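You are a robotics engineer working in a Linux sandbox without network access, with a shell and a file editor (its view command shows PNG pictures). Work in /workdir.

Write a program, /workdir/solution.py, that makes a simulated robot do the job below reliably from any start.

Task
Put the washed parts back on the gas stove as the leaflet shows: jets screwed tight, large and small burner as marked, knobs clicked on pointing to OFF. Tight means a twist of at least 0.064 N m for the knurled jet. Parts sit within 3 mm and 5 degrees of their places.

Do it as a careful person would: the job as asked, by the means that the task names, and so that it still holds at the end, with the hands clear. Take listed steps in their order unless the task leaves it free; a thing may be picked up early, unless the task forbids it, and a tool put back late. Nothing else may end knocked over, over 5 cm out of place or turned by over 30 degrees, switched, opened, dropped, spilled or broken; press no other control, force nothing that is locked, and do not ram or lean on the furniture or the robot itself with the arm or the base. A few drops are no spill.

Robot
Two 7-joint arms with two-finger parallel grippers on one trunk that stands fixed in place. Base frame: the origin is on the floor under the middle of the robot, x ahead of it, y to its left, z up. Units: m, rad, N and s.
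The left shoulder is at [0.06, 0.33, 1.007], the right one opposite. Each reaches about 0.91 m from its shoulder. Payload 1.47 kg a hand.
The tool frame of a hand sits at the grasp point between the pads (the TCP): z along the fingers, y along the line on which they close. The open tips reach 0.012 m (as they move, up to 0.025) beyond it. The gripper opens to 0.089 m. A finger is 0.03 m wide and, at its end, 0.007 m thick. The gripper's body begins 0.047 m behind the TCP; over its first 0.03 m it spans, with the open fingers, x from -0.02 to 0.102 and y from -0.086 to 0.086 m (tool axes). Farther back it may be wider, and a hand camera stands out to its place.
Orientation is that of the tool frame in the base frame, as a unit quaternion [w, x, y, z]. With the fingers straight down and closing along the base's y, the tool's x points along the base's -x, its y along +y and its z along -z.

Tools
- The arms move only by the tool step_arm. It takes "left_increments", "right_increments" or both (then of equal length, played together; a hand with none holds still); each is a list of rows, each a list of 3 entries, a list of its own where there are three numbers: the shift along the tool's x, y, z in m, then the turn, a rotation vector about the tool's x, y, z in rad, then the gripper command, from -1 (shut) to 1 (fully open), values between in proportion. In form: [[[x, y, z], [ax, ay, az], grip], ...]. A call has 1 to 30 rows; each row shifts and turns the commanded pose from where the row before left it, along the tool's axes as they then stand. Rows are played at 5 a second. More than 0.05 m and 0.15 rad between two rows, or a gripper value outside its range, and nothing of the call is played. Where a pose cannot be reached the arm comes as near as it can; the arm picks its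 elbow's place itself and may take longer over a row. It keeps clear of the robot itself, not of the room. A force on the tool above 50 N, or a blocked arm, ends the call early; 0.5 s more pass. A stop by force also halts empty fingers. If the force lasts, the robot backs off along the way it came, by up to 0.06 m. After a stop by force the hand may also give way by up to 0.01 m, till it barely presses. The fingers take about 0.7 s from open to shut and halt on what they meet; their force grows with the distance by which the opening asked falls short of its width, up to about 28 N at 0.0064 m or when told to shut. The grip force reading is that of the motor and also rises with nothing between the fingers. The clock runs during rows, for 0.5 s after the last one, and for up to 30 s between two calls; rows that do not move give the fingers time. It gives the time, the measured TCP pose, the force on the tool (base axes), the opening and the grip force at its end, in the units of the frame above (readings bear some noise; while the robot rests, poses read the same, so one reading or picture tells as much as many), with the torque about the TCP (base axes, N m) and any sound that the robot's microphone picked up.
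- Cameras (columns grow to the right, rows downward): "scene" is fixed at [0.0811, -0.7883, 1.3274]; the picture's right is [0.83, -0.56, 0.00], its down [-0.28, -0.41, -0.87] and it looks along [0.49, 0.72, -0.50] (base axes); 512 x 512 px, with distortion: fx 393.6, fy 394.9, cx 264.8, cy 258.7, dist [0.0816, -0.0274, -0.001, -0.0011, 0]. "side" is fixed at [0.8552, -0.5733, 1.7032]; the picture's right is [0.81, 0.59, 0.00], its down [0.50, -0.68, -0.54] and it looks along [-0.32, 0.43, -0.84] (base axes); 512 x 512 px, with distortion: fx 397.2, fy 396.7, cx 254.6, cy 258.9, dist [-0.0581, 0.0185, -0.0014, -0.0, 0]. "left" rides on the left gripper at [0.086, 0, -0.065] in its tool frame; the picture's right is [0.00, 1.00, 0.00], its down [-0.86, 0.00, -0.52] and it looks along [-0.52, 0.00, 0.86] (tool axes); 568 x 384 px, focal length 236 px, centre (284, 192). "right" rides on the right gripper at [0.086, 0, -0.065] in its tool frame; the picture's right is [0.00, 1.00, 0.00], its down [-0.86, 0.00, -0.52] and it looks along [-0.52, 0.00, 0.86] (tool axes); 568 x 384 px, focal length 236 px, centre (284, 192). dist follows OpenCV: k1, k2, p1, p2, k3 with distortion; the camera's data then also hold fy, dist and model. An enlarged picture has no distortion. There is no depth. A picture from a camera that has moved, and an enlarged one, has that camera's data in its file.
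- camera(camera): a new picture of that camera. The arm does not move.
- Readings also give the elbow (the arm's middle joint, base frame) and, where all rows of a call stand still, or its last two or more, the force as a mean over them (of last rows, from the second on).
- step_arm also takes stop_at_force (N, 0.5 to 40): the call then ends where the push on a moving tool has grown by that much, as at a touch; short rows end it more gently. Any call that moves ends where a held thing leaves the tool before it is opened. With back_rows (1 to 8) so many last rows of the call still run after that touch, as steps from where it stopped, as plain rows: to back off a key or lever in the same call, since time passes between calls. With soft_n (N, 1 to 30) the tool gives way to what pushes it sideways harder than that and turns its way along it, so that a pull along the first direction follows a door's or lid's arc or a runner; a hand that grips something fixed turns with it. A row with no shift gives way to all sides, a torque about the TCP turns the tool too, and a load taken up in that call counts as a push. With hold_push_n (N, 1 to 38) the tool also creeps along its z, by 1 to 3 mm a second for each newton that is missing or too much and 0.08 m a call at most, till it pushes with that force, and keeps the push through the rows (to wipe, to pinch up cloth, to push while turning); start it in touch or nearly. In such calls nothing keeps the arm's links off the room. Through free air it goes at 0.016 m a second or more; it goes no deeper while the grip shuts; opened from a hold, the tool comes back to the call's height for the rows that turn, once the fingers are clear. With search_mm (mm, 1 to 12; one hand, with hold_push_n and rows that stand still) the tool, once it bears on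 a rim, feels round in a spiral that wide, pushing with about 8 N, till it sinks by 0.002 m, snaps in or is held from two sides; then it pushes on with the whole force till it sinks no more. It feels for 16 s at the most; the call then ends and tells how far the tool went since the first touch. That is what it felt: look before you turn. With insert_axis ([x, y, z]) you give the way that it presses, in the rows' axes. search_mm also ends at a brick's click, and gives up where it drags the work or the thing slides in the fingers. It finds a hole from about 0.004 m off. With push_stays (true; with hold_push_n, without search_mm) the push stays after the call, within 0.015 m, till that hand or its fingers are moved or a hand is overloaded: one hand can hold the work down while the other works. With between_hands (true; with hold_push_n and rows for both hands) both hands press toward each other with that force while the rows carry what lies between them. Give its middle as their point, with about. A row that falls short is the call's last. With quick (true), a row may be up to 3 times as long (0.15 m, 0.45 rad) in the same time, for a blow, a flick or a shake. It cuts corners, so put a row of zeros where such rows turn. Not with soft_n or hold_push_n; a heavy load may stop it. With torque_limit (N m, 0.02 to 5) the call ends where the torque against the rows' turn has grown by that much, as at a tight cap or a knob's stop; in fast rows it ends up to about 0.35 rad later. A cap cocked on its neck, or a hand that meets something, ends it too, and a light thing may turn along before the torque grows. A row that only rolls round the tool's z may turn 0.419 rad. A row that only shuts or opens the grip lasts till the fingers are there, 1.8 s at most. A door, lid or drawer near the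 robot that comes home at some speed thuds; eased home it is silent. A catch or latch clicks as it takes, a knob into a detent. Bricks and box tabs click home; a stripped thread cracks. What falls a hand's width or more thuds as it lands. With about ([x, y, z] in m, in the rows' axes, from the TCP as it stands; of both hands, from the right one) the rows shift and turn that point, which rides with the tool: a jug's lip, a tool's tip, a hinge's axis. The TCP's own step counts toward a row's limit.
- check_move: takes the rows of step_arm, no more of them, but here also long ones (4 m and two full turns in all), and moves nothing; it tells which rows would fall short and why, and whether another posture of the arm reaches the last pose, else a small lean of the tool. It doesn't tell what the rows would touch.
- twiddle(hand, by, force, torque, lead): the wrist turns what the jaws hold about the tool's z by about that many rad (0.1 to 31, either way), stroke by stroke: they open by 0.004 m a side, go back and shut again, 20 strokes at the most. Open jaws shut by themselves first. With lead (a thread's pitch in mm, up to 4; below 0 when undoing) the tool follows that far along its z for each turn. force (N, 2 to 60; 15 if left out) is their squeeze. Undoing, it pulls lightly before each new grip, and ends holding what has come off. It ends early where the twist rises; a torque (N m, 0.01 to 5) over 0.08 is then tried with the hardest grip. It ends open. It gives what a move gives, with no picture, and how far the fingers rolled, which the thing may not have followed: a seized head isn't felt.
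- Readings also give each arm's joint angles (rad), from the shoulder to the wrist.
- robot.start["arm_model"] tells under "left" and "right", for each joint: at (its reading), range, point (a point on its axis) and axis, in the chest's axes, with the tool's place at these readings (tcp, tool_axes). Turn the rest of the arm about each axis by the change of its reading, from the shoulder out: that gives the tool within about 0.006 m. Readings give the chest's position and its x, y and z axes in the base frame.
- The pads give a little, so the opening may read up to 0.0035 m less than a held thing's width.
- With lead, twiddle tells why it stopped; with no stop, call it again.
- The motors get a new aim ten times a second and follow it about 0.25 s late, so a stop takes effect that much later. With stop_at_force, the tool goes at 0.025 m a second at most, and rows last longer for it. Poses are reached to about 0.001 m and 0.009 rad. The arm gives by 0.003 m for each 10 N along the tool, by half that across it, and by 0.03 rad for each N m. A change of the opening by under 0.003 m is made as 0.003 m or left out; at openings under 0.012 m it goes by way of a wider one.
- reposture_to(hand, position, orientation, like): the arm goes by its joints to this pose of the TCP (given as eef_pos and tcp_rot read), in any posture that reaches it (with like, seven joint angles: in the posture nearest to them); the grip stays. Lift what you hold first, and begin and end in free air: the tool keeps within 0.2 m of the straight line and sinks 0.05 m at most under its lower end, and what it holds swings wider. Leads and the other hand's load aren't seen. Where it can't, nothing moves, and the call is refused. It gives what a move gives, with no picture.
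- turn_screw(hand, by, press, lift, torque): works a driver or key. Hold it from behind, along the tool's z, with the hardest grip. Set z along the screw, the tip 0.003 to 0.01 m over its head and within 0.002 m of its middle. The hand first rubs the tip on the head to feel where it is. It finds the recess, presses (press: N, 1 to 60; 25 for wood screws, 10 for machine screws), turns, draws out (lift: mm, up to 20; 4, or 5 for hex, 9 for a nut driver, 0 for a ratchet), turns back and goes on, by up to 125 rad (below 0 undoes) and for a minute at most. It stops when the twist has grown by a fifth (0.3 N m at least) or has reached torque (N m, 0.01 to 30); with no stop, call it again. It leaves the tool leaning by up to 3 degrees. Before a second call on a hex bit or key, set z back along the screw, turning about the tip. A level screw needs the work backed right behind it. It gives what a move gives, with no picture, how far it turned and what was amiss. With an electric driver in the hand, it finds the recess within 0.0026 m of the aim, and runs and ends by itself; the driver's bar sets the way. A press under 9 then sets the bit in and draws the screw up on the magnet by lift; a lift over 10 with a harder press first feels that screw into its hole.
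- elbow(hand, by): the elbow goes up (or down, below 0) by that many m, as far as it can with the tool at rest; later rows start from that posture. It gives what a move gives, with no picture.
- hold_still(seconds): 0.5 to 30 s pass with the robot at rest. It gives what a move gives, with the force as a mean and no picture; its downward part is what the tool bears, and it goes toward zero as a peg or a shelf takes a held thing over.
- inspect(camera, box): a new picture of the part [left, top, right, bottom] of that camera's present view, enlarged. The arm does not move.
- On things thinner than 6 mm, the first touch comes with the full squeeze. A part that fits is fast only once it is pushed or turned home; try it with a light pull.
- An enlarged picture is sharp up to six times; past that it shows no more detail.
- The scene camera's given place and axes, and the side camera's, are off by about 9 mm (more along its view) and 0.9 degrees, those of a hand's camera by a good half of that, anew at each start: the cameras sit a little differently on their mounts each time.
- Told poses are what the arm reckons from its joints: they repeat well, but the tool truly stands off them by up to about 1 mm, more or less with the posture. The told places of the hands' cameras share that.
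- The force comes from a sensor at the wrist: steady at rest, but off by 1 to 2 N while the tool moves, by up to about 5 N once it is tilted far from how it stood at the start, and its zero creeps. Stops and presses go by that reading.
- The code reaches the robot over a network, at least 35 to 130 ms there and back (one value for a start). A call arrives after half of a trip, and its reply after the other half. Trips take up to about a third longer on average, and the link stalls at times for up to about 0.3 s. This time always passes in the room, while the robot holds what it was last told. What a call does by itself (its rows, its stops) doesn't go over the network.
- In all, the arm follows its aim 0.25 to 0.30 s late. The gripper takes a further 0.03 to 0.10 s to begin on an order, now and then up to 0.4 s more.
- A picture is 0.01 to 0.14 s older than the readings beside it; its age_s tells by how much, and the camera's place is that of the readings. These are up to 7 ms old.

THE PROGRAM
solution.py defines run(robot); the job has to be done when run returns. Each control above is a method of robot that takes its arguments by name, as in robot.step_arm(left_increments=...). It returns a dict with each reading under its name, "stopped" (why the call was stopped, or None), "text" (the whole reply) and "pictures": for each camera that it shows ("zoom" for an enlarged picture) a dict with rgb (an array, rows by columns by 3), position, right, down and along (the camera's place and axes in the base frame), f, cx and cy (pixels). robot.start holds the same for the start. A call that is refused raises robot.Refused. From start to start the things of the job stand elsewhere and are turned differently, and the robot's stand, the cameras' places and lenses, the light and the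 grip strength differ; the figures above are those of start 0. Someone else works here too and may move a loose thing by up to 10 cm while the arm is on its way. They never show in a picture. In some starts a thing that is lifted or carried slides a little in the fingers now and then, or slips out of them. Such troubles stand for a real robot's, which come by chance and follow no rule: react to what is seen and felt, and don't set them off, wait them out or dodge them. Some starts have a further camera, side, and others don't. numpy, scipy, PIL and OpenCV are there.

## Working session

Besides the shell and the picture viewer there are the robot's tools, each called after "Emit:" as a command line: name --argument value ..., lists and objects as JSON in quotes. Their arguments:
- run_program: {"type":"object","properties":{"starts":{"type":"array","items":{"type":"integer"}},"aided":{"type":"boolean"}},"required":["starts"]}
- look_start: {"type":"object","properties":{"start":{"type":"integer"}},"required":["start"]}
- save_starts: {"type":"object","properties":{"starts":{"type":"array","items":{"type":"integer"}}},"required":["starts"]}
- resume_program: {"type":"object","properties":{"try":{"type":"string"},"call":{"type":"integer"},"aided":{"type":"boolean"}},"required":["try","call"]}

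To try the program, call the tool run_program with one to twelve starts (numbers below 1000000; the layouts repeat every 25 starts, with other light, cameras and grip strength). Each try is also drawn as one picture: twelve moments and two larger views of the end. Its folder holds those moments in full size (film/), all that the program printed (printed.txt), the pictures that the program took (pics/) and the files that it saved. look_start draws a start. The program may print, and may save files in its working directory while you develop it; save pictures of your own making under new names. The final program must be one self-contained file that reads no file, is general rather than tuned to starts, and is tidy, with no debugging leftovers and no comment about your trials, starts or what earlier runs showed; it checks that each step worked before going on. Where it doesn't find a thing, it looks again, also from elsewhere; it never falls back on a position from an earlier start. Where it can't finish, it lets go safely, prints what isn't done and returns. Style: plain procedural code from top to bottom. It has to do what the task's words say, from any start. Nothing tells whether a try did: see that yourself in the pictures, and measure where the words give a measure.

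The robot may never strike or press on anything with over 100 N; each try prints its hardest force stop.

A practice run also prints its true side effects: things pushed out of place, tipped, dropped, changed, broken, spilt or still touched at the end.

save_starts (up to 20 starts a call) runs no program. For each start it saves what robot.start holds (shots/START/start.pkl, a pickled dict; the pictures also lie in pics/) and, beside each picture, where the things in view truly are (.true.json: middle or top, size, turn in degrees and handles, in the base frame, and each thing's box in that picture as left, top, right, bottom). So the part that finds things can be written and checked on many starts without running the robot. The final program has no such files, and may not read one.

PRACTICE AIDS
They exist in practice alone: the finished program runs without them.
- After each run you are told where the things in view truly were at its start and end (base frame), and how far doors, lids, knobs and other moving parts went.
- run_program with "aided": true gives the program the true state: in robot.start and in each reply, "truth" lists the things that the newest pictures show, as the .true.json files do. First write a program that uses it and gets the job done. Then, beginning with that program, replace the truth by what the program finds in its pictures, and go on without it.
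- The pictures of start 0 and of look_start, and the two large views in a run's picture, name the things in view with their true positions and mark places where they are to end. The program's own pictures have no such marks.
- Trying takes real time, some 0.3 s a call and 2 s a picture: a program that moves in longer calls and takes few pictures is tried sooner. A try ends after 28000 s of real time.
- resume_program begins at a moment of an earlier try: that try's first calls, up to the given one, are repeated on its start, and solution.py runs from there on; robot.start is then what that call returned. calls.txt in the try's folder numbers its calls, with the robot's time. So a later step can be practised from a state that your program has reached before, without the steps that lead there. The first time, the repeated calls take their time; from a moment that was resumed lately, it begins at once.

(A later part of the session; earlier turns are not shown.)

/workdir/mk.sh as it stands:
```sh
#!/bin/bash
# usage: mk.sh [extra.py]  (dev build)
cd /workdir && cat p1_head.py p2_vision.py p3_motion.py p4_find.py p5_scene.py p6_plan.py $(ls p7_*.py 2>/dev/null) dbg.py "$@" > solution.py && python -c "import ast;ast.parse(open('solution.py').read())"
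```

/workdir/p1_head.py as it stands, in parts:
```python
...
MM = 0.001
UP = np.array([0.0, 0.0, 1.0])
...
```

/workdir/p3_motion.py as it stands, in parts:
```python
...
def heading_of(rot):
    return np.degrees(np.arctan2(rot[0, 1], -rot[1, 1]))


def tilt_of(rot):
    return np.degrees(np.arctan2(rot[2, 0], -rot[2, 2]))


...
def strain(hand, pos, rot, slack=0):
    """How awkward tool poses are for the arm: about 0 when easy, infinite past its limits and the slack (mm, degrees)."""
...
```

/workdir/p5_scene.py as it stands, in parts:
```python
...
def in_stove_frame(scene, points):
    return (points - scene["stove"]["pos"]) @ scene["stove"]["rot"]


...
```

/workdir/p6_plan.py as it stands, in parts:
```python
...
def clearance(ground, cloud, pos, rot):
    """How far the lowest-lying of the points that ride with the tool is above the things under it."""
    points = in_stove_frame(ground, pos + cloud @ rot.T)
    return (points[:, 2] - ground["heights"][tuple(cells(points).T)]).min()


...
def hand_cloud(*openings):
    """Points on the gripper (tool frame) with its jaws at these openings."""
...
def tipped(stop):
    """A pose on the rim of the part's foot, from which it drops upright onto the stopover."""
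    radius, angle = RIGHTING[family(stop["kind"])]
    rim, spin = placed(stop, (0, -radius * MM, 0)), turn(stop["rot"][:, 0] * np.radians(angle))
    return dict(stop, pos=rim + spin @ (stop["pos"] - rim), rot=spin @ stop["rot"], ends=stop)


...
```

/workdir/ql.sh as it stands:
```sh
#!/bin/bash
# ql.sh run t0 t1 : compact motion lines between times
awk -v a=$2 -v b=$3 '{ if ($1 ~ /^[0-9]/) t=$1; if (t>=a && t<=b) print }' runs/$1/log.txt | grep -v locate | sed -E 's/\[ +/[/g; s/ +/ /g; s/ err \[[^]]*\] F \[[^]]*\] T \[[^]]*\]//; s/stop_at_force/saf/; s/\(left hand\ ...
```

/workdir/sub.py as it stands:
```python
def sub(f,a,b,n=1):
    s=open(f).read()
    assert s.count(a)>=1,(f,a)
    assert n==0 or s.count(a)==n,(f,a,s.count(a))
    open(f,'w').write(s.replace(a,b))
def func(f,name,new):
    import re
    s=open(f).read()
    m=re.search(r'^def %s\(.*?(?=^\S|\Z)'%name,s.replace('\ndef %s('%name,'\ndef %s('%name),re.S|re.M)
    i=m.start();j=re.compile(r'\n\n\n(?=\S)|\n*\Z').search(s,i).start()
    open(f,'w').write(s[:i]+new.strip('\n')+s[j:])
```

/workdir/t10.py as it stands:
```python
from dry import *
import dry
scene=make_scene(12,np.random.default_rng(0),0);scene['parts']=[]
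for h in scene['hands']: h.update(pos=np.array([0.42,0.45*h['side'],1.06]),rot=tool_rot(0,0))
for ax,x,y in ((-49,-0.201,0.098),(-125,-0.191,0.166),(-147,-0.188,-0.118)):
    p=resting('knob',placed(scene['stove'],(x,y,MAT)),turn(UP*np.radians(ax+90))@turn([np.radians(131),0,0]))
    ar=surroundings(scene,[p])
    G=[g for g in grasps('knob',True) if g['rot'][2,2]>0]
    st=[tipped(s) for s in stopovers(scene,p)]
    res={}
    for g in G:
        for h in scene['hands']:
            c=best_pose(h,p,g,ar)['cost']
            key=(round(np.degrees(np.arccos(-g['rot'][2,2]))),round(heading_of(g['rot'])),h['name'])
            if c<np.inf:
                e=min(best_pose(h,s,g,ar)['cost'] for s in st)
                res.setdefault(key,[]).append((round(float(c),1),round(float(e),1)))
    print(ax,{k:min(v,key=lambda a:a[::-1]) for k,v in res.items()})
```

```bash
cd /workdir; cat >> t10.py <<'E'
g=[g for g in G if abs(np.degrees(np.arccos(-g['rot'][2,2]))-135)<1 and abs(heading_of(g['rot'])+90)<1]
for gg in g[:20:2]:
  out=[]
  for s in st:
    for h in scene['hands']:
        pos=s['pos']+s['rot']@gg['pos'];rot=s['rot']@gg['rot']
        if strain(h,pos,rot)<np.inf: out.append((round(clearance(ar[2][0],hand_cloud(0.036,0.042),pos,rot)*1e3,1),h['name'][0],round(heading_of(rot)),round(tilt_of(rot)),in_stove_frame(scene,s['ends']['pos'])[:2].round(2).tolist()))
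  print(gg['pos']*1e3,sorted(out)[-2:])
E
python t10.py | tail -10
```

```text
[ -0.     15.881 -12.381] [(np.float64(1.7), 'r', 0, 80, [-0.11, 0.12]), (np.float64(1.7), 'r', 90, 80, [-0.11, -0.12])]
[ -0.     14.113 -10.613] [(np.float64(1.2), 'r', 0, 80, [-0.11, 0.12]), (np.float64(1.2), 'r', 90, 80, [-0.11, -0.12])]
[-0.    19.416 -8.845] [(np.float64(6.6), 'r', 0, 80, [-0.11, 0.12]), (np.float64(6.6), 'r', 90, 80, [-0.11, -0.12])]
[-0.    17.648 -7.077] [(np.float64(6.2), 'r', 0, 80, [-0.11, 0.12]), (np.float64(6.2), 'r', 90, 80, [-0.11, -0.12])]
[ -0.     12.345 -15.916] [(np.float64(-3.3), 'r', 0, 80, [-0.11, 0.12]), (np.float64(-3.3), 'r', 90, 80, [-0.11, -0.12])]
[ -0.     10.577 -14.148] [(np.float64(-3.7), 'r', 0, 80, [-0.11, 0.12]), (np.float64(-3.7), 'r', 90, 80, [-0.11, -0.12])]
[-0.    22.245 -6.017] [(np.float64(10.5), 'r', 0, 80, [-0.11, 0.12]), (np.float64(10.5), 'r', 90, 80, [-0.11, -0.12])]
[-0.    20.477 -4.249] [(np.float64(10.1), 'r', 0, 80, [-0.11, 0.12]), (np.float64(10.1), 'r', 90, 80, [-0.11, -0.12])]
[ -0.      9.517 -18.745] [(np.float64(-7.2), 'r', 0, 80, [-0.11, 0.12]), (np.float64(-7.2), 'r', 90, 80, [-0.11, -0.12])]
[ -0.      7.749 -16.977] [(np.float64(-7.6), 'r', 0, 80, [-0.11, 0.12]), (np.float64(-7.6), 'r', 90, 80, [-0.11, -0.12])]
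```

```bash
cd /workdir; python - <<'E'
from sub import *
sub('p6_plan.py','pos=rim + spin @ (stop["pos"] - rim), rot','pos=rim + spin @ (stop["pos"] - rim) + UP * 5 * MM, rot')
sub('p6_plan.py','A pose on the rim of the part\'s foot, from','A pose just above the rim of the part\'s foot, from')
E
OMP_NUM_THREADS=1 timeout 280 python dry3.py 4,9,10,12,0,1 l knob | cut -c1-170;  ./mk.sh drop.py
```

```text
4 FAIL knob at [-0.191  0.166 -0.047] lean 131 axis -125 yaw -35 stove [ 0.699 -0.06 ] no way was found to take hold of the knob
9 FAIL knob at [-0.191 -0.163 -0.047] lean 131 axis -119 yaw -29 stove [ 0.649 -0.01 ] no way was found to take hold of the knob
10 FAIL knob at [-0.188 -0.118 -0.047] lean 131 axis -147 yaw -57 stove [ 0.746 -0.116] no way was found to take hold of the knob
12 ok knob 2 7.0 8s  
0 ok knob 2 3.6 8s  
1 ok knob 2 3.6 8s  
```

Emit:
run_program --starts '[0,1,2,3,4,6,8,9,11,12,13,14]'

```text
start 0: the program ran to its end; ended at 1320 s after 687 calls; force stops 0; side effects: none; picture: runs/032_start0/film.png
truly, at the start (base frame, m): gas stove middle [0.669, -0.01, 0.787], turned -90.0 degrees; drip dish middle [0.485, 0.286, 0.756], turned -108.0 degrees; large burner base middle [0.739, -0.453, 0.767], turned 43.0 degrees; large flame ring middle [0.623, 0.416, 0.755], turned -150.0 degrees; large burner cap middle [0.53, -0.44, 0.756], turned -90.0 degrees; pan support middle [0.715, 0.285, 0.782], turned -90.0 degrees; drip dish middle [0.504, -0.304, 0.756], turned 81.0 degrees; small burner base middle [0.754, 0.41, 0.767], turned 26.0 degrees; small flame ring middle [0.624, -0.435, 0.755], turned 1.0 degrees; small burner cap middle [0.46, 0.42, 0.756], turned -176.0 degrees; pan support middle [0.715,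 -0.305, 0.782], turned -90.0 degrees; knurled jet middle [0.517, 0.151, 0.759], turned 71.0 degrees; gas knob middle [0.444, 0.031, 0.757], turned 43.0 degrees; knurled jet middle [0.464, 0.141, 0.759], turned 3.0 degrees; gas knob middle [0.466, -0.146, 0.761], turned -114.0 degrees
truly, at the end (base frame, m): gas stove middle [0.669, -0.01, 0.787], turned -90.0 degrees; drip dish middle [0.7, 0.083, 0.814], turned -93.0 degrees; large burner base middle [0.699, 0.083, 0.828], turned -55.0 degrees; large flame ring middle [0.623, 0.416, 0.755], turned -150.0 degrees; large burner cap middle [0.53, -0.44, 0.756], turned -90.0 degrees; pan support middle [0.71, 0.24, 0.813], turned -90.0 degrees; drip dish middle [0.504, -0.304, 0.756], turned 81.0 degrees; small burner base middle [0.754, 0.41, 0.767], turned 26.0 degrees; small flame ring middle [0.624, -0.435, 0.755], turned 1.0 degrees; small burner cap middle [0.46, 0.42, 0.756], turned -176.0 degrees; pan support middle [0.7, 0.083, 0.84], turned -90.0 degrees; knurled jet middle [0.517, 0.151, 0.759], turned 71.0 degrees; gas knob middle [0.445, 0.026, 0.757], turned 66.0 degrees; knurled jet middle [0.464, 0.141, 0.759], turned 3.0 degrees; gas knob middle [0.466, -0.146, 0.761], turned -114.0 degrees
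  DONE dish 201.1
dropped large base [ 0.74  -0.453  0.851]
Trying again: dropped on purpose
  DONE large base 397.9
dropped support [0.679 0.24  0.909]
Trying again: dropped on purpose
  DONE support 898.4
dropped knob [0.444 0.031 0.855]
Trying again: dropped on purpose
Trying again: no way was found to take hold of the knob
Trying again: no way was found to take hold of the knob
  FAILED knob 1320.0

start 1: the program ran to its end; ended at 1163 s after 710 calls; force stops 0; side effects: none; picture: runs/032_start1/film.png
truly, at the start (base frame, m): gas stove middle [0.718, -0.068, 0.787], turned -90.0 degrees; drip dish middle [0.583, 0.222, 0.756], turned -90.0 degrees; large burner base middle [0.795, -0.498, 0.767], turned -90.0 degrees; large flame ring middle [0.659, 0.363, 0.755], turned 152.0 degrees; large burner cap middle [0.607, -0.487, 0.756], turned -43.0 degrees; pan support middle [0.889, 0.258, 0.779], turned -93.0 degrees; drip dish middle [0.584, -0.358, 0.756], turned -90.0 degrees; small burner base middle [0.767, 0.384, 0.767], turned -70.0 degrees; small flame ring middle [0.721, -0.501, 0.755], turned 110.0 degrees; small burner cap middle [0.529, 0.356, 0.756], turned 129.0 degrees; pan support middle [0.764, -0.363, 0.782], turned -90.0 degrees; knurled jet middle [0.493, -0.076, 0.749], turned -101.0 degrees; gas knob middle [0.516, 0.07, 0.761], turned -96.0 degrees; knurled jet middle [0.561, 0.027, 0.759], turned 44.0 degrees; gas knob middle [0.492, -0.151, 0.757], turned -99.0 degrees
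truly, at the end (base frame, m): gas stove middle [0.718, -0.068, 0.787], turned -90.0 degrees; drip dish middle [0.748, 0.025, 0.814], turned -60.0 degrees; large burner base middle [0.747, 0.025, 0.828], turned 103.0 degrees; large flame ring middle [0.659, 0.363, 0.755], turned 152.0 degrees; large burner cap middle [0.607, -0.487, 0.756], turned -43.0 degrees; pan support middle [0.861, 0.169, 0.806], turned -88.0 degrees; drip dish middle [0.584, -0.358, 0.756], turned -90.0 degrees; small burner base middle [0.767, 0.384, 0.767], turned -70.0 degrees; small flame ring middle [0.721, -0.501, 0.755], turned 110.0 degrees; small burner cap middle [0.529, 0.356, 0.756], turned 129.0 degrees; pan support middle [0.764, -0.363, 0.782], turned -90.0 degrees; knurled jet middle [0.493, -0.076, 0.749], turned -101.0 degrees; gas knob middle [0.533, 0.065, 0.768], turned -108.0 degrees; knurled jet middle [0.561, 0.027, 0.759], turned 44.0 degrees; gas knob middle [0.622, -0.022, 0.821], turned -90.0 degrees; draining board middle [0.679, -0.068, 0.748], turned -90.0 degrees
  DONE dish 208.7
dropped large base [ 0.796 -0.497  0.85 ]
Trying again: dropped on purpose
  DONE large base 409.4
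dropped support [0.815 0.205 0.954]
Trying again: dropped on purpose
Trying again: no way was found to take hold of the support
Trying again: no way was found to take hold of the support
  FAILED support 657.2
dropped knob [0.515 0.071 0.85 ]
Trying again: dropped on purpose
  DONE knob 1163.3

start 2: the program ran to its end; ended at 1194 s after 824 calls; force stops 0; side effects: none; picture: runs/032_start2/film.png
truly, at the start (base frame, m): gas stove middle [0.719, -0.11, 0.787], turned -90.0 degrees; drip dish middle [0.585, 0.18, 0.756], turned -90.0 degrees; large burner base middle [0.767, -0.55, 0.767], turned 73.0 degrees; large flame ring middle [0.715, 0.336, 0.755], turned -62.0 degrees; large burner cap middle [0.536, -0.557, 0.756], turned -7.0 degrees; pan support middle [0.765, 0.185, 0.782], turned -90.0 degrees; drip dish middle [0.585, -0.4, 0.756], turned -90.0 degrees; small burner base middle [0.795, 0.32, 0.767], turned -90.0 degrees; small flame ring middle [0.649, -0.528, 0.755], turned -88.0 degrees; small burner cap middle [0.59, 0.326, 0.756], turned -33.0 degrees; pan support middle [0.765, -0.405, 0.782], turned -90.0 degrees; knurled jet middle [0.537, -0.302, 0.759], turned 80.0 degrees; gas knob middle [0.516, 0.044, 0.761], turned -137.0 degrees; knurled jet middle [0.495, -0.081, 0.749], turned -4.0 degrees; gas knob middle [0.55, -0.209, 0.761], turned 60.0 degrees; draining board middle [0.68, -0.11, 0.748], turned -90.0 degrees
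truly, at the end (base frame, m): gas stove middle [0.716, -0.11, 0.787], turned -90.0 degrees; drip dish middle [0.585, 0.18, 0.756], turned -90.0 degrees; large burner base middle [0.767, -0.55, 0.767], turned 73.0 degrees; large flame ring middle [0.715, 0.336, 0.755], turned -62.0 degrees; large burner cap middle [0.536, -0.557, 0.756], turned -7.0 degrees; pan support middle [0.765, 0.185, 0.782], turned -90.0 degrees; drip dish middle [0.747, -0.203, 0.814], turned -32.0 degrees; small burner base middle [0.747, -0.202, 0.828], turned -151.0 degrees; small flame ring middle [0.649, -0.528, 0.755], turned -88.0 degrees; small burner cap middle [0.59, 0.326, 0.756], turned -33.0 degrees; pan support middle [0.765, -0.405, 0.782], turned -90.0 degrees; knurled jet middle [0.537, -0.302, 0.759], turned 80.0 degrees; gas knob middle [0.517, 0.045, 0.761], turned -137.0 degrees; knurled jet middle [0.495, -0.081, 0.749], turned -4.0 degrees; gas knob middle [0.549, -0.189, 0.768], turned -17.0 degrees; draining board middle [0.68, -0.11, 0.748], turned -90.0 degrees
dropped dish [ 0.619 -0.274  0.874]
Trying again: dropped on purpose
  DONE dish 335.3
dropped small base [0.794 0.321 0.85 ]
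Trying again: dropped on purpose
  DONE small base 563.0
dropped knob [ 0.545 -0.208  0.85 ]
Trying again: dropped on purpose
Trying again: the knob is not where it was
Trying again: the knob does not go down into its place
  FAILED knob 1194.2

start 3: the program ran to its end; ended at 1724 s after 902 calls; force stops 0; side effects: none; picture: runs/032_start3/film.png
truly, at the start (base frame, m): gas stove middle [0.719, -0.11, 0.787], turned -90.0 degrees; drip dish middle [0.585, 0.18, 0.756], turned -90.0 degrees; large burner base middle [0.759, -0.531, 0.767], turned -80.0 degrees; large flame ring middle [0.669, 0.319, 0.755], turned -148.0 degrees; large burner cap middle [0.537, -0.543, 0.756], turned -29.0 degrees; pan support middle [0.765, 0.185, 0.782], turned -90.0 degrees; drip dish middle [0.585, -0.4, 0.756], turned -90.0 degrees; small burner base middle [0.849, 0.334, 0.767], turned -136.0 degrees; small flame ring middle [0.68, -0.533, 0.755], turned 54.0 degrees; small burner cap middle [0.495, 0.31, 0.752], turned -107.0 degrees; pan support middle [0.765, -0.405, 0.782], turned -90.0 degrees; knurled jet middle [0.495, -0.152, 0.749], turned -116.0 degrees; gas knob middle [0.495, 0.074, 0.757], turned 9.0 degrees; knurled jet middle [0.558, -0.243, 0.759], turned 96.0 degrees; gas knob middle [0.539, -0.195, 0.761], turned 102.0 degrees; draining board middle [0.68, -0.11, 0.748], turned -90.0 degrees
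truly, at the end (base frame, m): gas stove middle [0.719, -0.11, 0.787], turned -90.0 degrees; drip dish middle [0.585, 0.18, 0.756], turned -90.0 degrees; large burner base middle [0.759, -0.531, 0.767], turned -80.0 degrees; large flame ring middle [0.669, 0.319, 0.755], turned -148.0 degrees; large burner cap middle [0.537, -0.543, 0.756], turned -29.0 degrees; pan support middle [0.75, -0.201, 0.84], turned 180.0 degrees; drip dish middle [0.75, -0.201, 0.814], turned -76.0 degrees; small burner base middle [1.03, 0.105, 0.761], turned -162.0 degrees; small flame ring middle [0.68, -0.533, 0.755], turned 54.0 degrees; small burner cap middle [0.495, 0.31, 0.752], turned -107.0 degrees; pan support middle [0.76, -0.357, 0.813], turned -92.0 degrees; knurled jet middle [0.495, -0.152, 0.749], turned -116.0 degrees; gas knob middle [0.495, 0.074, 0.757], turned 9.0 degrees; knurled jet middle [0.558, -0.243, 0.759], turned 96.0 degrees; gas knob middle [0.535, -0.192, 0.761], turned 46.0 degrees; draining board middle [0.68, -0.11, 0.748], turned -90.0 degrees
  DONE dish 210.7
dropped small base [0.85  0.334 0.849]
Trying again: dropped on purpose
Trying again: no way was found to take hold of the small base
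Trying again: the small base is not where it was
  FAILED small base 504.2
dropped support [ 0.728 -0.3    0.911]
Trying again: dropped on purpose
  DONE support 1103.2
dropped knob [ 0.538 -0.196  0.849]
Trying again: dropped on purpose
Trying again: the knob is not where it was
Trying again: no way was found to take hold of the knob
  FAILED knob 1724.4

start 4: the program ran to its end; ended at 973 s after 666 calls; force stops 0; side effects: none; picture: runs/032_start4/film.png
truly, at the start (base frame, m): gas stove middle [0.669, -0.06, 0.787], turned -90.0 degrees; drip dish middle [0.535, 0.23, 0.756], turned -90.0 degrees; large burner base middle [0.797, -0.511, 0.767], turned -156.0 degrees; large flame ring middle [0.451, 0.394, 0.754], turned 98.0 degrees; large burner cap middle [0.544, -0.475, 0.756], turned 131.0 degrees; pan support middle [0.715, 0.235, 0.782], turned -90.0 degrees; drip dish middle [0.535, -0.35, 0.756], turned -90.0 degrees; small burner base middle [0.777, 0.376, 0.767], turned 80.0 degrees; small flame ring middle [0.441, -0.481, 0.751], turned -89.0 degrees; small burner cap middle [0.643, 0.377, 0.756], turned 60.0 degrees; pan support middle [0.715, -0.355, 0.782], turned -90.0 degrees; knurled jet middle [0.502, -0.137, 0.759], turned -128.0 degrees; gas knob middle [0.489, 0.126, 0.761], turned -89.0 degrees; knurled jet middle [0.463, -0.071, 0.759], turned 20.0 degrees; gas knob middle [0.487, -0.243, 0.761], turned 66.0 degrees; draining board middle [0.63, -0.06, 0.748], turned -90.0 degrees
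truly, at the end (base frame, m): gas stove middle [0.669, -0.06, 0.787], turned -90.0 degrees; drip dish middle [0.7, -0.152, 0.814], turned -161.0 degrees; large burner base middle [0.797, -0.511, 0.767], turned -156.0 degrees; large flame ring middle [0.451, 0.394, 0.754], turned 98.0 degrees; large burner cap middle [0.544, -0.475, 0.756], turned 131.0 degrees; pan support middle [0.715, 0.235, 0.782], turned -90.0 degrees; drip dish middle [0.531, -0.374, 0.756], turned -89.0 degrees; small burner base middle [0.699, -0.152, 0.828], turned -79.0 degrees; small flame ring middle [0.441, -0.481, 0.751], turned -89.0 degrees; small burner cap middle [0.643, 0.377, 0.756], turned 60.0 degrees; pan support middle [0.715, -0.355, 0.782], turned -90.0 degrees; knurled jet middle [0.502, -0.137, 0.759], turned -128.0 degrees; gas knob middle [0.489, 0.126, 0.761], turned -89.0 degrees; knurled jet middle [0.463, -0.071, 0.759], turned 20.0 degrees; gas knob middle [0.499, -0.227, 0.768], turned -38.0 degrees; draining board middle [0.63, -0.06, 0.748], turned -90.0 degrees
dropped dish [ 0.57  -0.341  0.872]
Trying again: dropped on purpose
  DONE dish 455.6
dropped small base [0.776 0.377 0.85 ]
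Trying again: dropped on purpose
  DONE small base 640.8
dropped knob [ 0.487 -0.242  0.85 ]
Trying again: dropped on purpose
Trying again: the knob is not where it was
Trying again: the knob is not where it was
  FAILED knob 973.4

start 6: the program ran to its end; ended at 1270 s after 737 calls; force stops 0; side effects: none; picture: runs/032_start6/film.png
truly, at the start (base frame, m): gas stove middle [0.627, -0.066, 0.787], turned -89.0 degrees; drip dish middle [0.488, 0.221, 0.756], turned -89.0 degrees; large burner base middle [0.73, -0.5, 0.767], turned -93.0 degrees; large flame ring middle [0.604, 0.384, 0.755], turned 78.0 degrees; large burner cap middle [0.495, -0.499, 0.756], turned -89.0 degrees; pan support middle [0.668, 0.229, 0.782], turned -89.0 degrees; drip dish middle [0.498, -0.359, 0.756], turned -89.0 degrees; small burner base middle [0.696, 0.365, 0.767], turned -89.0 degrees; small flame ring middle [0.605, -0.497, 0.755], turned -89.0 degrees; small burner cap middle [0.498, 0.364, 0.756], turned -152.0 degrees; pan support middle [0.678, -0.361, 0.782], turned -89.0 degrees; knurled jet middle [0.439, -0.238, 0.759], turned -82.0 degrees; gas knob middle [0.425, 0.012, 0.761], turned 77.0 degrees; knurled jet middle [0.432, 0.108, 0.759], turned -65.0 degrees; gas knob middle [0.406, -0.185, 0.758], turned 108.0 degrees; draining board middle [0.588, -0.067, 0.748], turned -89.0 degrees
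truly, at the end (base frame, m): gas stove middle [0.627, -0.067, 0.787], turned -89.0 degrees; drip dish middle [0.654, 0.026, 0.814], turned -119.0 degrees; large burner base middle [0.545, 0.053, 0.825], turned -107.0 degrees; large flame ring middle [0.604, 0.384, 0.755], turned 78.0 degrees; large burner cap middle [0.495, -0.499, 0.756], turned -89.0 degrees; pan support middle [0.624, 0.181, 0.814], turned -86.0 degrees; drip dish middle [0.498, -0.359, 0.756], turned -89.0 degrees; small burner base middle [0.696, 0.365, 0.767], turned -89.0 degrees; small flame ring middle [0.605, -0.497, 0.755], turned -89.0 degrees; small burner cap middle [0.498, 0.364, 0.756], turned -152.0 degrees; pan support middle [0.654, 0.027, 0.84], turned 0.0 degrees; knurled jet middle [0.439, -0.238, 0.759], turned -82.0 degrees; gas knob middle [0.53, -0.022, 0.821], turned -89.0 degrees; knurled jet middle [0.432, 0.108, 0.759], turned -65.0 degrees; gas knob middle [0.406, -0.185, 0.758], turned 108.0 degrees; draining board middle [0.588, -0.067, 0.748], turned -89.0 degrees
  DONE dish 211.9
dropped large base [ 0.73  -0.499  0.851]
Trying again: dropped on purpose
Trying again: the large base is not where it was
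  FAILED large base 512.9
Trying again: the support is not where it was
dropped support [0.594 0.117 0.91 ]
Trying again: dropped on purpose
  DONE support 1082.5
dropped knob [0.425 0.013 0.857]
Trying again: dropped on purpose
  DONE knob 1269.5

start 8: the program ran to its end; ended at 1255 s after 644 calls; force stops 0; side effects: stove knob0 on the floor; picture: runs/032_start8/film.png
truly, at the start (base frame, m): gas stove middle [0.719, -0.06, 0.787], turned -90.0 degrees; drip dish middle [0.585, 0.23, 0.756], turned -90.0 degrees; large burner base middle [0.795, -0.49, 0.767], turned -90.0 degrees; large flame ring middle [0.695, 0.385, 0.755], turned -61.0 degrees; large burner cap middle [0.563, -0.5, 0.756], turned 138.0 degrees; pan support middle [0.765, 0.235, 0.782], turned -90.0 degrees; drip dish middle [0.585, -0.35, 0.756], turned -90.0 degrees; small burner base middle [0.836, 0.365, 0.767], turned 77.0 degrees; small flame ring middle [0.721, -0.492, 0.755], turned -90.0 degrees; small burner cap middle [0.58, 0.394, 0.756], turned 99.0 degrees; pan support middle [0.765, -0.355, 0.782], turned -90.0 degrees; knurled jet middle [0.534, -0.197, 0.759], turned -88.0 degrees; gas knob middle [0.506, 0.106, 0.761], turned 13.0 degrees; knurled jet middle [0.487, -0.242, 0.747], turned 94.0 degrees; gas knob middle [0.53, -0.139, 0.761], turned -162.0 degrees; draining board middle [0.68, -0.06, 0.748], turned -90.0 degrees
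truly, at the end (base frame, m): gas stove middle [0.719, -0.06, 0.787], turned -90.0 degrees; drip dish middle [0.749, 0.033, 0.814], turned -60.0 degrees; large burner base middle [0.749, 0.032, 0.828], turned 114.0 degrees; large flame ring middle [0.695, 0.385, 0.755], turned -61.0 degrees; large burner cap middle [0.563, -0.5, 0.756], turned 138.0 degrees; pan support middle [0.759, 0.19, 0.813], turned -90.0 degrees; drip dish middle [0.585, -0.35, 0.756], turned -90.0 degrees; small burner base middle [0.836, 0.365, 0.767], turned 77.0 degrees; small flame ring middle [0.721, -0.492, 0.755], turned -90.0 degrees; small burner cap middle [0.58, 0.394, 0.756], turned 99.0 degrees; pan support middle [0.748, 0.034, 0.84], turned 0.0 degrees; knurled jet middle [0.534, -0.197, 0.759], turned -88.0 degrees; gas knob middle [0.4, -0.266, 0.011], turned -148.0 degrees; knurled jet middle [0.487, -0.242, 0.747], turned 94.0 degrees; gas knob middle [0.53, -0.139, 0.761], turned -162.0 degrees
  DONE dish 213.3
dropped large base [ 0.796 -0.489  0.85 ]
Trying again: dropped on purpose
  DONE large base 416.2
dropped support [0.727 0.202 0.909]
Trying again: dropped on purpose
  DONE support 901.5
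dropped knob [0.506 0.107 0.855]
Trying again: dropped on purpose
Trying again: no way was found to take hold of the knob
Trying again: no way was found to take hold of the knob
  FAILED knob 1254.8

start 9: the program ran to its end; ended at 1109 s after 814 calls; force stops 0; side effects: none; picture: runs/032_start9/film.png
truly, at the start (base frame, m): gas stove middle [0.619, -0.01, 0.787], turned -90.0 degrees; drip dish middle [0.504, 0.298, 0.756], turned 86.0 degrees; large burner base middle [0.744, -0.456, 0.767], turned 73.0 degrees; large flame ring middle [0.618, 0.444, 0.755], turned -128.0 degrees; large burner cap middle [0.517, -0.464, 0.756], turned -17.0 degrees; pan support middle [0.665, 0.285, 0.782], turned -90.0 degrees; drip dish middle [0.445, -0.334, 0.756], turned -178.0 degrees; small burner base middle [0.695, 0.42, 0.767], turned -90.0 degrees; small flame ring middle [0.609, -0.429, 0.755], turned -179.0 degrees; small burner cap middle [0.48, 0.42, 0.756], turned -90.0 degrees; pan support middle [0.665, -0.305, 0.782], turned -90.0 degrees; knurled jet middle [0.448, 0.058, 0.759], turned -163.0 degrees; gas knob middle [0.41, -0.019, 0.761], turned 41.0 degrees; knurled jet middle [0.456, 0.184, 0.759], turned -34.0 degrees; gas knob middle [0.421, -0.151, 0.761], turned 50.0 degrees; draining board middle [0.58, -0.01, 0.748], turned -90.0 degrees
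truly, at the end (base frame, m): gas stove middle [0.619, -0.01, 0.787], turned -90.0 degrees; drip dish middle [0.504, 0.298, 0.756], turned 86.0 degrees; large burner base middle [0.744, -0.456, 0.767], turned 73.0 degrees; large flame ring middle [0.618, 0.444, 0.755], turned -128.0 degrees; large burner cap middle [0.517, -0.464, 0.756], turned -17.0 degrees; pan support middle [0.665, 0.285, 0.782], turned -90.0 degrees; drip dish middle [0.65, -0.102, 0.814], turned 165.0 degrees; small burner base middle [0.701, 0.423, 0.77], turned -29.0 degrees; small flame ring middle [0.609, -0.429, 0.755], turned -179.0 degrees; small burner cap middle [0.48, 0.42, 0.756], turned -90.0 degrees; pan support middle [0.649, -0.102, 0.84], turned 0.0 degrees; knurled jet middle [0.448, 0.058, 0.759], turned -163.0 degrees; gas knob middle [0.41, -0.019, 0.761], turned 41.0 degrees; knurled jet middle [0.456, 0.184, 0.759], turned -34.0 degrees; gas knob middle [0.437, -0.135, 0.768], turned -44.0 degrees; cross handle middle [0.665, 0.595, 0.748], turned -70.0 degrees
  DONE dish 205.1
Trying again: the small base did not come up with the hand
dropped small base [0.696 0.412 0.851]
Trying again: dropped on purpose
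Trying again: the small base is not where it was
  FAILED small base 507.5
dropped support [ 0.628 -0.266  0.908]
Trying again: dropped on purpose
  DONE support 777.0
dropped knob [ 0.421 -0.151  0.851]
Trying again: dropped on purpose
Trying again: no way was found to take hold of the knob
Trying again: no way was found to take hold of the knob
  FAILED knob 1109.2

start 11: the program ran to its end; ended at 756 s after 550 calls; force stops 0; side effects: none; picture: runs/032_start11/film.png
truly, at the start (base frame, m): gas stove middle [0.616, -0.047, 0.787], turned -90.0 degrees; drip dish middle [0.482, 0.243, 0.756], turned -90.0 degrees; large burner base middle [0.737, -0.478, 0.767], turned -145.0 degrees; large flame ring middle [0.588, 0.383, 0.755], turned -90.0 degrees; large burner cap middle [0.406, -0.483, 0.756], turned 104.0 degrees; pan support middle [0.662, 0.248, 0.782], turned -90.0 degrees; drip dish middle [0.455, -0.336, 0.756], turned -89.0 degrees; small burner base middle [0.673, 0.393, 0.767], turned 158.0 degrees; small flame ring middle [0.604, -0.5, 0.755], turned -176.0 degrees; small burner cap middle [0.504, 0.371, 0.756], turned 1.0 degrees; pan support middle [0.686, -0.336, 0.782], turned 98.0 degrees; knurled jet middle [0.408, 0.106, 0.759], turned 109.0 degrees; gas knob middle [0.412, 0.039, 0.761], turned 19.0 degrees; knurled jet middle [0.37, -0.22, 0.749], turned -101.0 degrees; gas knob middle [0.394, -0.143, 0.758], turned -64.0 degrees; draining board middle [0.577, -0.047, 0.748], turned -90.0 degrees
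truly, at the end (base frame, m): gas stove middle [0.616, -0.047, 0.787], turned -90.0 degrees; drip dish middle [0.646, 0.044, 0.814], turned -179.0 degrees; large burner base middle [0.735, -0.493, 0.773], turned 171.0 degrees; large flame ring middle [0.588, 0.383, 0.755], turned -90.0 degrees; large burner cap middle [0.406, -0.483, 0.756], turned 104.0 degrees; pan support middle [0.662, 0.248, 0.782], turned -90.0 degrees; drip dish middle [0.455, -0.336, 0.756], turned -89.0 degrees; small burner base middle [0.673, 0.393, 0.767], turned 158.0 degrees; small flame ring middle [0.604, -0.5, 0.755], turned -176.0 degrees; small burner cap middle [0.504, 0.371, 0.756], turned 1.0 degrees; pan support middle [0.686, -0.336, 0.782], turned 98.0 degrees; knurled jet middle [0.408, 0.106, 0.759], turned 109.0 degrees; gas knob middle [0.412, 0.039, 0.761], turned 19.0 degrees; knurled jet middle [0.37, -0.22, 0.749], turned -101.0 degrees; gas knob middle [0.394, -0.143, 0.758], turned -64.0 degrees; draining board middle [0.577, -0.047, 0.748], turned -90.0 degrees
Trying again: the dish is not where it was
dropped dish [0.523 0.125 0.87 ]
Trying again: dropped on purpose
  DONE dish 455.2
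dropped large base [ 0.736 -0.479  0.85 ]
Trying again: dropped on purpose
Trying again: the large base is not where it was
Trying again: the right arm was stopped on its way
  FAILED large base 734.6
Trying again: the right arm was stopped on its way
Trying again: the right arm was stopped on its way
Trying again: the right arm was stopped on its way
  FAILED knob 756.4

start 12: the program ran to its end; ended at 1033 s after 758 calls; force stops 0; side effects: none; picture: runs/032_start12/film.png
truly, at the start (base frame, m): gas stove middle [0.619, -0.06, 0.787], turned -90.0 degrees; drip dish middle [0.485, 0.23, 0.756], turned -90.0 degrees; large burner base middle [0.716, -0.504, 0.767], turned -90.0 degrees; large flame ring middle [0.59, 0.37, 0.755], turned -90.0 degrees; large burner cap middle [0.494, -0.506, 0.756], turned -47.0 degrees; pan support middle [0.665, 0.235, 0.782], turned -90.0 degrees; drip dish middle [0.485, -0.35, 0.756], turned -90.0 degrees; small burner base middle [0.695, 0.37, 0.767], turned -90.0 degrees; small flame ring middle [0.398, -0.485, 0.753], turned -23.0 degrees; small burner cap middle [0.439, 0.383, 0.756], turned -119.0 degrees; pan support middle [0.665, -0.355, 0.782], turned -90.0 degrees; knurled jet middle [0.456, -0.251, 0.759], turned 96.0 degrees; gas knob middle [0.397, 0.117, 0.758], turned 16.0 degrees; knurled jet middle [0.415, -0.083, 0.759], turned -23.0 degrees; gas knob middle [0.444, 0.005, 0.761], turned -120.0 degrees; draining board middle [0.58, -0.06, 0.748], turned -90.0 degrees
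truly, at the end (base frame, m): gas stove middle [0.619, -0.06, 0.787], turned -90.0 degrees; drip dish middle [0.65, 0.032, 0.814], turned -179.0 degrees; large burner base middle [0.649, 0.032, 0.828], turned 120.0 degrees; large flame ring middle [0.59, 0.37, 0.755], turned -90.0 degrees; large burner cap middle [0.494, -0.506, 0.756], turned -47.0 degrees; pan support middle [0.665, 0.235, 0.782], turned -90.0 degrees; drip dish middle [0.485, -0.35, 0.756], turned -90.0 degrees; small burner base middle [0.695, 0.37, 0.767], turned -90.0 degrees; small flame ring middle [0.397, -0.485, 0.753], turned -23.0 degrees; small burner cap middle [0.439, 0.383, 0.756], turned -119.0 degrees; pan support middle [0.665, -0.355, 0.782], turned -90.0 degrees; knurled jet middle [0.456, -0.251, 0.759], turned 96.0 degrees; gas knob middle [0.416, 0.114, 0.768], turned -96.0 degrees; knurled jet middle [0.415, -0.083, 0.759], turned -23.0 degrees; gas knob middle [0.523, -0.014, 0.821], turned -90.0 degrees; draining board middle [0.58, -0.06, 0.748], turned -90.0 degrees
dropped dish [0.474 0.187 0.877]
Trying again: dropped on purpose
  DONE dish 340.7
dropped large base [ 0.714 -0.504  0.85 ]
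Trying again: dropped on purpose
  DONE large base 559.4
dropped knob [0.396 0.116 0.85 ]
Trying again: dropped on purpose
Trying again: the knob is not where it was
  DONE knob 1033.3

start 13: the program ran to its end; ended at 978 s after 668 calls; force stops 0; side effects: none; picture: runs/032_start13/film.png
truly, at the start (base frame, m): gas stove middle [0.729, -0.112, 0.787], turned -91.0 degrees; drip dish middle [0.599, 0.18, 0.756], turned -91.0 degrees; large burner base middle [0.781, -0.56, 0.767], turned -130.0 degrees; large flame ring middle [0.723, 0.337, 0.755], turned -151.0 degrees; large burner cap middle [0.594, -0.554, 0.756], turned -22.0 degrees; pan support middle [0.779, 0.182, 0.782], turned -91.0 degrees; drip dish middle [0.591, -0.4, 0.756], turned -91.0 degrees; small burner base middle [0.594, 0.343, 0.767], turned -99.0 degrees; small flame ring middle [0.497, -0.548, 0.752], turned 65.0 degrees; small burner cap middle [0.527, 0.317, 0.756], turned 64.0 degrees; pan support middle [0.77, -0.408, 0.782], turned -91.0 degrees; knurled jet middle [0.491, -0.032, 0.749], turned 25.0 degrees; gas knob middle [0.504, 0.02, 0.757], turned -30.0 degrees; knurled jet middle [0.577, -0.073, 0.759], turned 28.0 degrees; gas knob middle [0.527, -0.217, 0.761], turned 46.0 degrees
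truly, at the end (base frame, m): gas stove middle [0.729, -0.112, 0.787], turned -91.0 degrees; drip dish middle [0.759, -0.02, 0.814], turned -122.0 degrees; large burner base middle [0.76, -0.02, 0.828], turned -159.0 degrees; large flame ring middle [0.723, 0.337, 0.755], turned -151.0 degrees; large burner cap middle [0.594, -0.554, 0.756], turned -22.0 degrees; pan support middle [0.759, -0.02, 0.84], turned 180.0 degrees; drip dish middle [0.591, -0.4, 0.756], turned -91.0 degrees; small burner base middle [0.594, 0.343, 0.767], turned -99.0 degrees; small flame ring middle [0.496, -0.548, 0.752], turned 65.0 degrees; small burner cap middle [0.527, 0.317, 0.756], turned 64.0 degrees; pan support middle [0.77, -0.408, 0.782], turned -91.0 degrees; knurled jet middle [0.491, -0.032, 0.749], turned 25.0 degrees; gas knob middle [0.522, 0.012, 0.768], turned -112.0 degrees; knurled jet middle [0.577, -0.073, 0.759], turned 28.0 degrees; gas knob middle [0.527, -0.217, 0.761], turned 46.0 degrees; draining board middle [0.69, -0.112, 0.748], turned -91.0 degrees
  DONE dish 203.4
dropped large base [ 0.78  -0.559  0.849]
Trying again: dropped on purpose
  DONE large base 440.7
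dropped support [0.738 0.166 0.909]
Trying again: dropped on purpose
  DONE support 638.6
dropped knob [0.502 0.021 0.85 ]
Trying again: dropped on purpose
Trying again: no way was found to take hold of the knob
Trying again: no way was found to take hold of the knob
  FAILED knob 978.0

start 14: the program ran to its end; ended at 923 s after 642 calls; force stops 0; side effects: none; picture: runs/032_start14/film.png
truly, at the start (base frame, m): gas stove middle [0.599, -0.063, 0.787], turned -90.0 degrees; drip dish middle [0.465, 0.227, 0.756], turned -90.0 degrees; large burner base middle [0.646, -0.496, 0.767], turned 131.0 degrees; large flame ring middle [0.683, 0.373, 0.755], turned -107.0 degrees; large burner cap middle [0.487, -0.485, 0.756], turned -9.0 degrees; pan support middle [0.645, 0.232, 0.782], turned -90.0 degrees; drip dish middle [0.465, -0.353, 0.756], turned -90.0 degrees; small burner base middle [0.477, 0.366, 0.767], turned -168.0 degrees; small flame ring middle [0.56, -0.504, 0.755], turned 173.0 degrees; small burner cap middle [0.406, 0.379, 0.756], turned -73.0 degrees; pan support middle [0.645, -0.358, 0.782], turned -90.0 degrees; knurled jet middle [0.427, -0.19, 0.759], turned 52.0 degrees; gas knob middle [0.399, 0.109, 0.761], turned -149.0 degrees; knurled jet middle [0.441, -0.138, 0.759], turned -118.0 degrees; gas knob middle [0.408, -0.24, 0.761], turned 97.0 degrees; draining board middle [0.56, -0.063, 0.748], turned -90.0 degrees
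truly, at the end (base frame, m): gas stove middle [0.599, -0.063, 0.787], turned -90.0 degrees; drip dish middle [0.465, 0.227, 0.756], turned -90.0 degrees; large burner base middle [0.646, -0.496, 0.767], turned 131.0 degrees; large flame ring middle [0.683, 0.373, 0.755], turned -107.0 degrees; large burner cap middle [0.487, -0.485, 0.756], turned -9.0 degrees; pan support middle [0.645, 0.232, 0.782], turned -90.0 degrees; drip dish middle [0.63, -0.155, 0.814], turned -17.0 degrees; small burner base middle [0.629, -0.156, 0.828], turned 72.0 degrees; small flame ring middle [0.56, -0.504, 0.755], turned 173.0 degrees; small burner cap middle [0.406, 0.379, 0.756], turned -73.0 degrees; pan support middle [0.645, -0.358, 0.782], turned -90.0 degrees; knurled jet middle [0.427, -0.19, 0.759], turned 52.0 degrees; gas knob middle [0.503, -0.109, 0.821], turned -90.0 degrees; knurled jet middle [0.441, -0.138, 0.759], turned -118.0 degrees; gas knob middle [0.399, -0.258, 0.768], turned 151.0 degrees; draining board middle [0.56, -0.063, 0.748], turned -90.0 degrees
dropped dish [ 0.53  -0.344  0.873]
Trying again: dropped on purpose
  DONE dish 358.0
Trying again: the right arm was stopped on its way
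  DONE small base 552.9
dropped knob [ 0.408 -0.241  0.87 ]
Trying again: dropped on purpose
  DONE knob 922.3
```

```bash
cd /workdir; L(){ grep -E "^#" runs/032_start$1/log.txt | grep -v locate | sed -E 's/\[ +/[/g; s/ +/ /g' | awk "/DROPPED $2/{p=1} p" | grep -E "$2|TROUBLE" | cut -c1-140 | head -$3; echo; }; L 0 knob 14; L 9 knob 8; L 0 support 14;  L 8 support 10; L 11 "large base" 22
```

```text
# r DROPPED knob [0.4443 0.0309 0.8546]
# r TROUBLE dropped on purpose
# r seen knob[[0.4664 -0.1454 0.7494] l3.8 y-28 s0.59]
# r seen knob[[0.4476 0.0231 0.7572] l29.7 y62 s0.05]
# l seen knob[[0.4439 0.0298 0.7419] l19.5 y-115 s0.05]
# l seen knob[[0.7821 0.1904 0.7456] l1.6 y139 s0.06]
# l !placed knob[[0.5412 0.0222 0.8128] l0.0 y90 s0.04] [-31.7646 -14.3309 1.7307] 0.0362 False ov259
# l seen knob[[0.4344 0.032 0.7583] l126.5 y66 s0.18]
# l seen knob[[0.3232 0.0207 0.7504] l152.6 y-90 s0.20]
# l seen knob[[0.4837 -0.034 0.772 ] l131.8 y68 s0.17]
# l seen knob[[0.4838 0.019 0.772 ] l138.1 y95 s0.19]
# l seen knob[[0.4847 0.0184 0.7516] l18.6 y-90 s0.08]
# l seen knob[[0.5986 0.0433 0.8223] l134.1 y86 s0.16]
# l seen knob[[0.5964 -0.0431 0.826 ] l121.0 y42 s0.16]

# r DROPPED knob [0.421 -0.1511 0.8505]
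# r TROUBLE dropped on purpose
# r seen knob[[0.4098 -0.0195 0.7491] l0.6 y130 s0.59]
# r seen knob[[0.4422 -0.1311 0.7567] l5.4 y137 s0.06]
# r seen knob[[0.349 -0.0803 0.7588] l9.9 y-91 s0.07]
# r seen knob[[0.4405 -0.1295 0.7583] l8.6 y137 s0.06]
# l seen knob[[0.7136 0.2585 0.765 ] l23.2 y-50 s0.09]
# l seen knob[[0.7936 -0.0144 0.7544] l19.9 y85 s0.19]

# l DROPPED support [0.6794 0.2403 0.9094]
# l TROUBLE dropped on purpose
# l seen support[[0.7132 0.2087 0.7529] l11.0 y90 s0.30]
# l seen support[[0.7248 0.2538 0.7618] l8.0 y57 s0.11]
# r seen support[[0.5081 -0.3108 0.7445] l0.5 y41 s0.23]
# r seen support[[0.7166 -0.3028 0.7493] l0.2 y45 s0.63]
# r seen support[[0.6368 -0.2141 0.754 ] l12.8 y1 s0.23]
# l !placed support[[0.6971 0.0838 0.8092] l0.0 y72 s0.17] [-2.848 1.0757 2.1659] 0.1676 False ov184
# l seen support[[0.7102 0.2182 0.7875] l25.8 y-138 s0.37]
# l seen support[[0.4128 0.5149 0.757 ] l7.9 y-0 s0.23]
# l seen support[[0.5331 0.0218 0.7714] l15.5 y-93 s0.12]
# l seen support[[0.6553 0.1866 0.7695] l14.6 y-3 s0.16]
# r seen support[[0.6476 -0.2158 0.7837] l29.5 y-179 s0.24]
# r seen support[[0.5497 -0.0587 0.7688] l13.2 y-91 s0.22]

# l DROPPED support [0.7267 0.2019 0.909 ]
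# l TROUBLE dropped on purpose
# l seen support[[0.7644 0.1585 0.7543] l10.1 y77 s0.27]
# l seen support[[0.7082 0.1492 0.7466] l15.4 y-1 s0.30]
# r seen support[[0.5858 -0.3512 0.7489] l0.5 y-0 s0.22]
# r seen support[[0.7647 -0.3536 0.7488] l0.4 y45 s0.63]
# l !placed support[[0.7492 0.0339 0.8098] l0.0 y59 s0.21] [0.1302 -0.3319 3.0037] 0.2095 False ov190
# l seen support[[0.7597 0.1667 0.7884] l26.5 y-138 s0.34]
# l seen support[[0.7009 0.1371 0.7673] l15.7 y-4 s0.17]
# r seen support[[0.7423 -0.2796 0.7951] l33.8 y-126 s0.13]

# r DROPPED large base [0.7359 -0.4794 0.8504]
# r TROUBLE dropped on purpose
# r seen large base[[0.4009 -0.4737 0.7669] l26.1 y-0 s0.13]
# r seen large base[[0.7244 -0.4853 0.7478] l7.6 y0 s0.28]
# r seen large base[[0.7075 -0.293 0.7627] l17.7 y0 s0.08]
# l seen large base[[0.673 0.39 0.7547] l1.6 y-0 s0.24]
# l seen large base[[0.5858 0.3789 0.7475] l1.2 y-0 s0.09]
# l seen large base[[0.5071 0.3747 0.7439] l14.7 y-2 s0.30]
# l !placed large base[[0.6456 0.0637 0.8238] l31.5 y2 s0.07] [-0.288 20.0826 12.424 ] 0.0732 False ov240
# r seen large base[[0.6922 -0.6328 0.7596] l65.2 y-0 s0.41]
# r plan cost 1.2 gap 8 pick h-77 t-22 end h59 t21 -> large base[[0.5367 0.0729 0.8196] l20.0 y135 s-1.00] 3.4175 2
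# r !look large base[[0.6926 -0.6271 0.7605] l31.1 y-0 s0.22] ov243
# r TROUBLE the large base is not where it was
# r seen large base[[0.4169 -0.4835 0.7667] l24.4 y4 s0.12]
# r seen large base[[0.7245 -0.4854 0.748 ] l7.3 y0 s0.30]
# r seen large base[[0.5949 -0.5121 0.7579] l35.1 y-2 s0.19]
# r seen large base[[0.7072 -0.2931 0.7585] l15.1 y1 s0.08]
# l seen large base[[0.6714 0.4034 0.7582] l25.8 y1 s0.24]
# l seen large base[[0.5841 0.3845 0.7402] l8.8 y-1 s0.09]
# l seen large base[[0.5074 0.3744 0.7441] l15.1 y-2 s0.28]
# l !placed large base[[0.6431 0.0459 0.8062] l12.4 y-0 s0.05] [-2.7811 2.3537 -5.1972] 0.0498 False ov289
# r seen large base[[0.6501 -0.4115 0.7672] l66.1 y155 s0.15]
```

```bash
cd /workdir; ./ql.sh 032_start11 690 745 230 | head -30
```

```text
 691.0 l n7 at [0.6082 0.0621 1.0007] h-26 t0 w 88.8 q [32 28 -9 74 4 78 -2] e-0.01 est 0.585 [0 78 0] 
 694.9 l n16 at [0.4203 0.4506 1.0593] h0 t0 w 88.8 q [15 -22 -28 121 -10 79 -9] e0.06 est 0.427 [0 78 -19] 
 696.3 r n0 at [0.4206 -0.4492 1.0608] h0 t0 w 88.8 q [-18 -19 0 121 0 78 -19] e-0.00 est 0.427 [0 78 19] REPOSTURE 
 698.5 r n8 at [0.5341 -0.529 0.9676] h-0 t31 w 88.8 q [-13 -7 -12 135 26 25 -46] e-0.01 est 0.359 [30 26 45] 
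# r seen large base[[0.6501 -0.4115 0.7672] l66.1 y155 s0.15]
# r seen large base[[0.6046 -0.5789 0.7678] l83.7 y-91 s0.13]
# r seen large base[[0.7009 -0.4446 0.7616] l68.5 y-166 s0.17]
# r seen large base[[0.5854 -0.3819 0.7682] l67.9 y106 s0.17]
 704.9 r n5 at [0.5343 -0.5289 1.0001] h-0 t31 w 88.8 q [-14 -10 -12 133 22 30 -42] e-0.01 est 0.373 [26 31 42] 
 707.1 r n8 at [0.4196 -0.4502 1.0601] h-0 t0 w 88.8 q [-17 -20 -1 121 -1 78 -18] e-0.00 est 0.426 [0 78 18] 
 708.6 l n0 at [0.4201 0.45 1.06 ] h-0 t0 w 88.8 q [-18 -19 -1 121 0 78 -18] e0.00 est 0.426 [0 78 -18] REPOSTURE 
 710.4 l n6 at [0.3746 0.4321 0.9908] h-0 t10 w 88.8 q [-17 -36 -3 147 2 60 -20] e0.01 est 0.306 [-4 60 -21] 
# l seen large base[[0.4062 0.2879 0.7661] l81.8 y-90 s0.40]
# r plan cost 1.2 gap 8 pick h0 t72 end h45 t10 -> large base[[0.5351 0.0713 0.8196] l20.0 y-45 s-1.00] 5.4076 2
 717.0 l n4 at [0.3742 0.4321 1.0003] h-0 t10 w 88.8 q [-17 -37 -3 146 2 61 -20] e0.01 est 0.312 [-4 61 -21] 
 718.9 l n6 at [0.4199 0.4496 1.0598] h0 t-0 w 88.8 q [-17 -19 -1 121 0 78 -18] e0.00 est 0.427 [0 78 -18] 
 725.9 r n30 at [0.3067 0.1629 0.8442] h-0 t60 w 88.8 q [52 32 35 116 -87 76 139] e-0.08 est 0.421 [-76 62 -135] right hand out of reach, approached as far as the arm can: row 26 (row 26: the arm would meet the other arm; short by
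 726.7 r n8 at [0.3067 0.1628 0.8484] h-0 t60 w 88.8 q [52 31 35 116 -87 76 139] e-0.08 est 0.420 [-76 62 -135] right hand out of reach, approached as far as the arm can: row 1 (row 1: the arm would meet the other arm; short by 0.
 728.2 r n12 at [0.3067 0.1629 0.8483] h-0 t60 w 88.8 q [52 31 35 116 -87 76 139] e-0.08 est 0.420 [-76 62 -135] right hand out of reach, approached as far as the arm can: row 4 (row 4: the arm would meet the other arm; short by 0
# r TROUBLE the right arm was stopped on its way
 729.6 r n4 at [0.3067 0.1629 0.8483] h-0 t60 w 88.8 q [52 31 35 116 -87 76 139] e-0.08 est 0.420 [-76 62 -135] 
 730.5 r n4 at [0.3067 0.1629 0.8483] h-0 t60 w 88.8 q [52 31 35 116 -87 76 139] e-0.08 est 0.420 [-76 62 -135] right hand out of reach, approached as far as the arm can: row 1 (row 1: the arm would meet the other arm; short by 0.
 732.5 r n7 at [0.3067 0.1629 0.8483] h-0 t60 w 88.8 q [52 31 35 116 -87 76 139] e-0.08 est 0.420 [-76 62 -135] 
 734.6 r n7 at [0.3067 0.1629 0.8483] h-0 t60 w 88.8 q [52 31 35 116 -87 76 139] e-0.08 est 0.420 [-76 62 -135] 
 735.4 r n11 at [0.3067 0.1629 0.8483] h-0 t60 w 88.8 q [52 31 35 116 -87 76 139] e-0.08 est 0.420 [-76 62 -135] right hand out of reach, approached as far as the arm can: row 1 (row 1: the arm would meet the other arm; short by 0
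# r TROUBLE the right arm was stopped on its way
 736.9 r n4 at [0.3067 0.1629 0.8483] h-0 t60 w 88.8 q [52 31 35 116 -87 76 139] e-0.08 est 0.420 [-76 62 -135] 
 737.7 r n4 at [0.3067 0.1629 0.8483] h-0 t60 w 88.8 q [52 31 35 116 -87 76 139] e-0.08 est 0.420 [-76 62 -135] right hand out of reach, approached as far as the arm can: row 1 (row 1: the arm would meet the other arm; short by 0.
 739.8 r n7 at [0.3067 0.1629 0.8483] h-0 t60 w 88.8 q [52 31 35 116 -87 76 139] e-0.08 est 0.420 [-76 62 -135] 
 741.8 r n7 at [0.3067 0.1629 0.8483] h-0 t60 w 88.8 q [52 31 35 116 -87 76 139] e-0.08 est 0.420 [-76 62 -135] 
```

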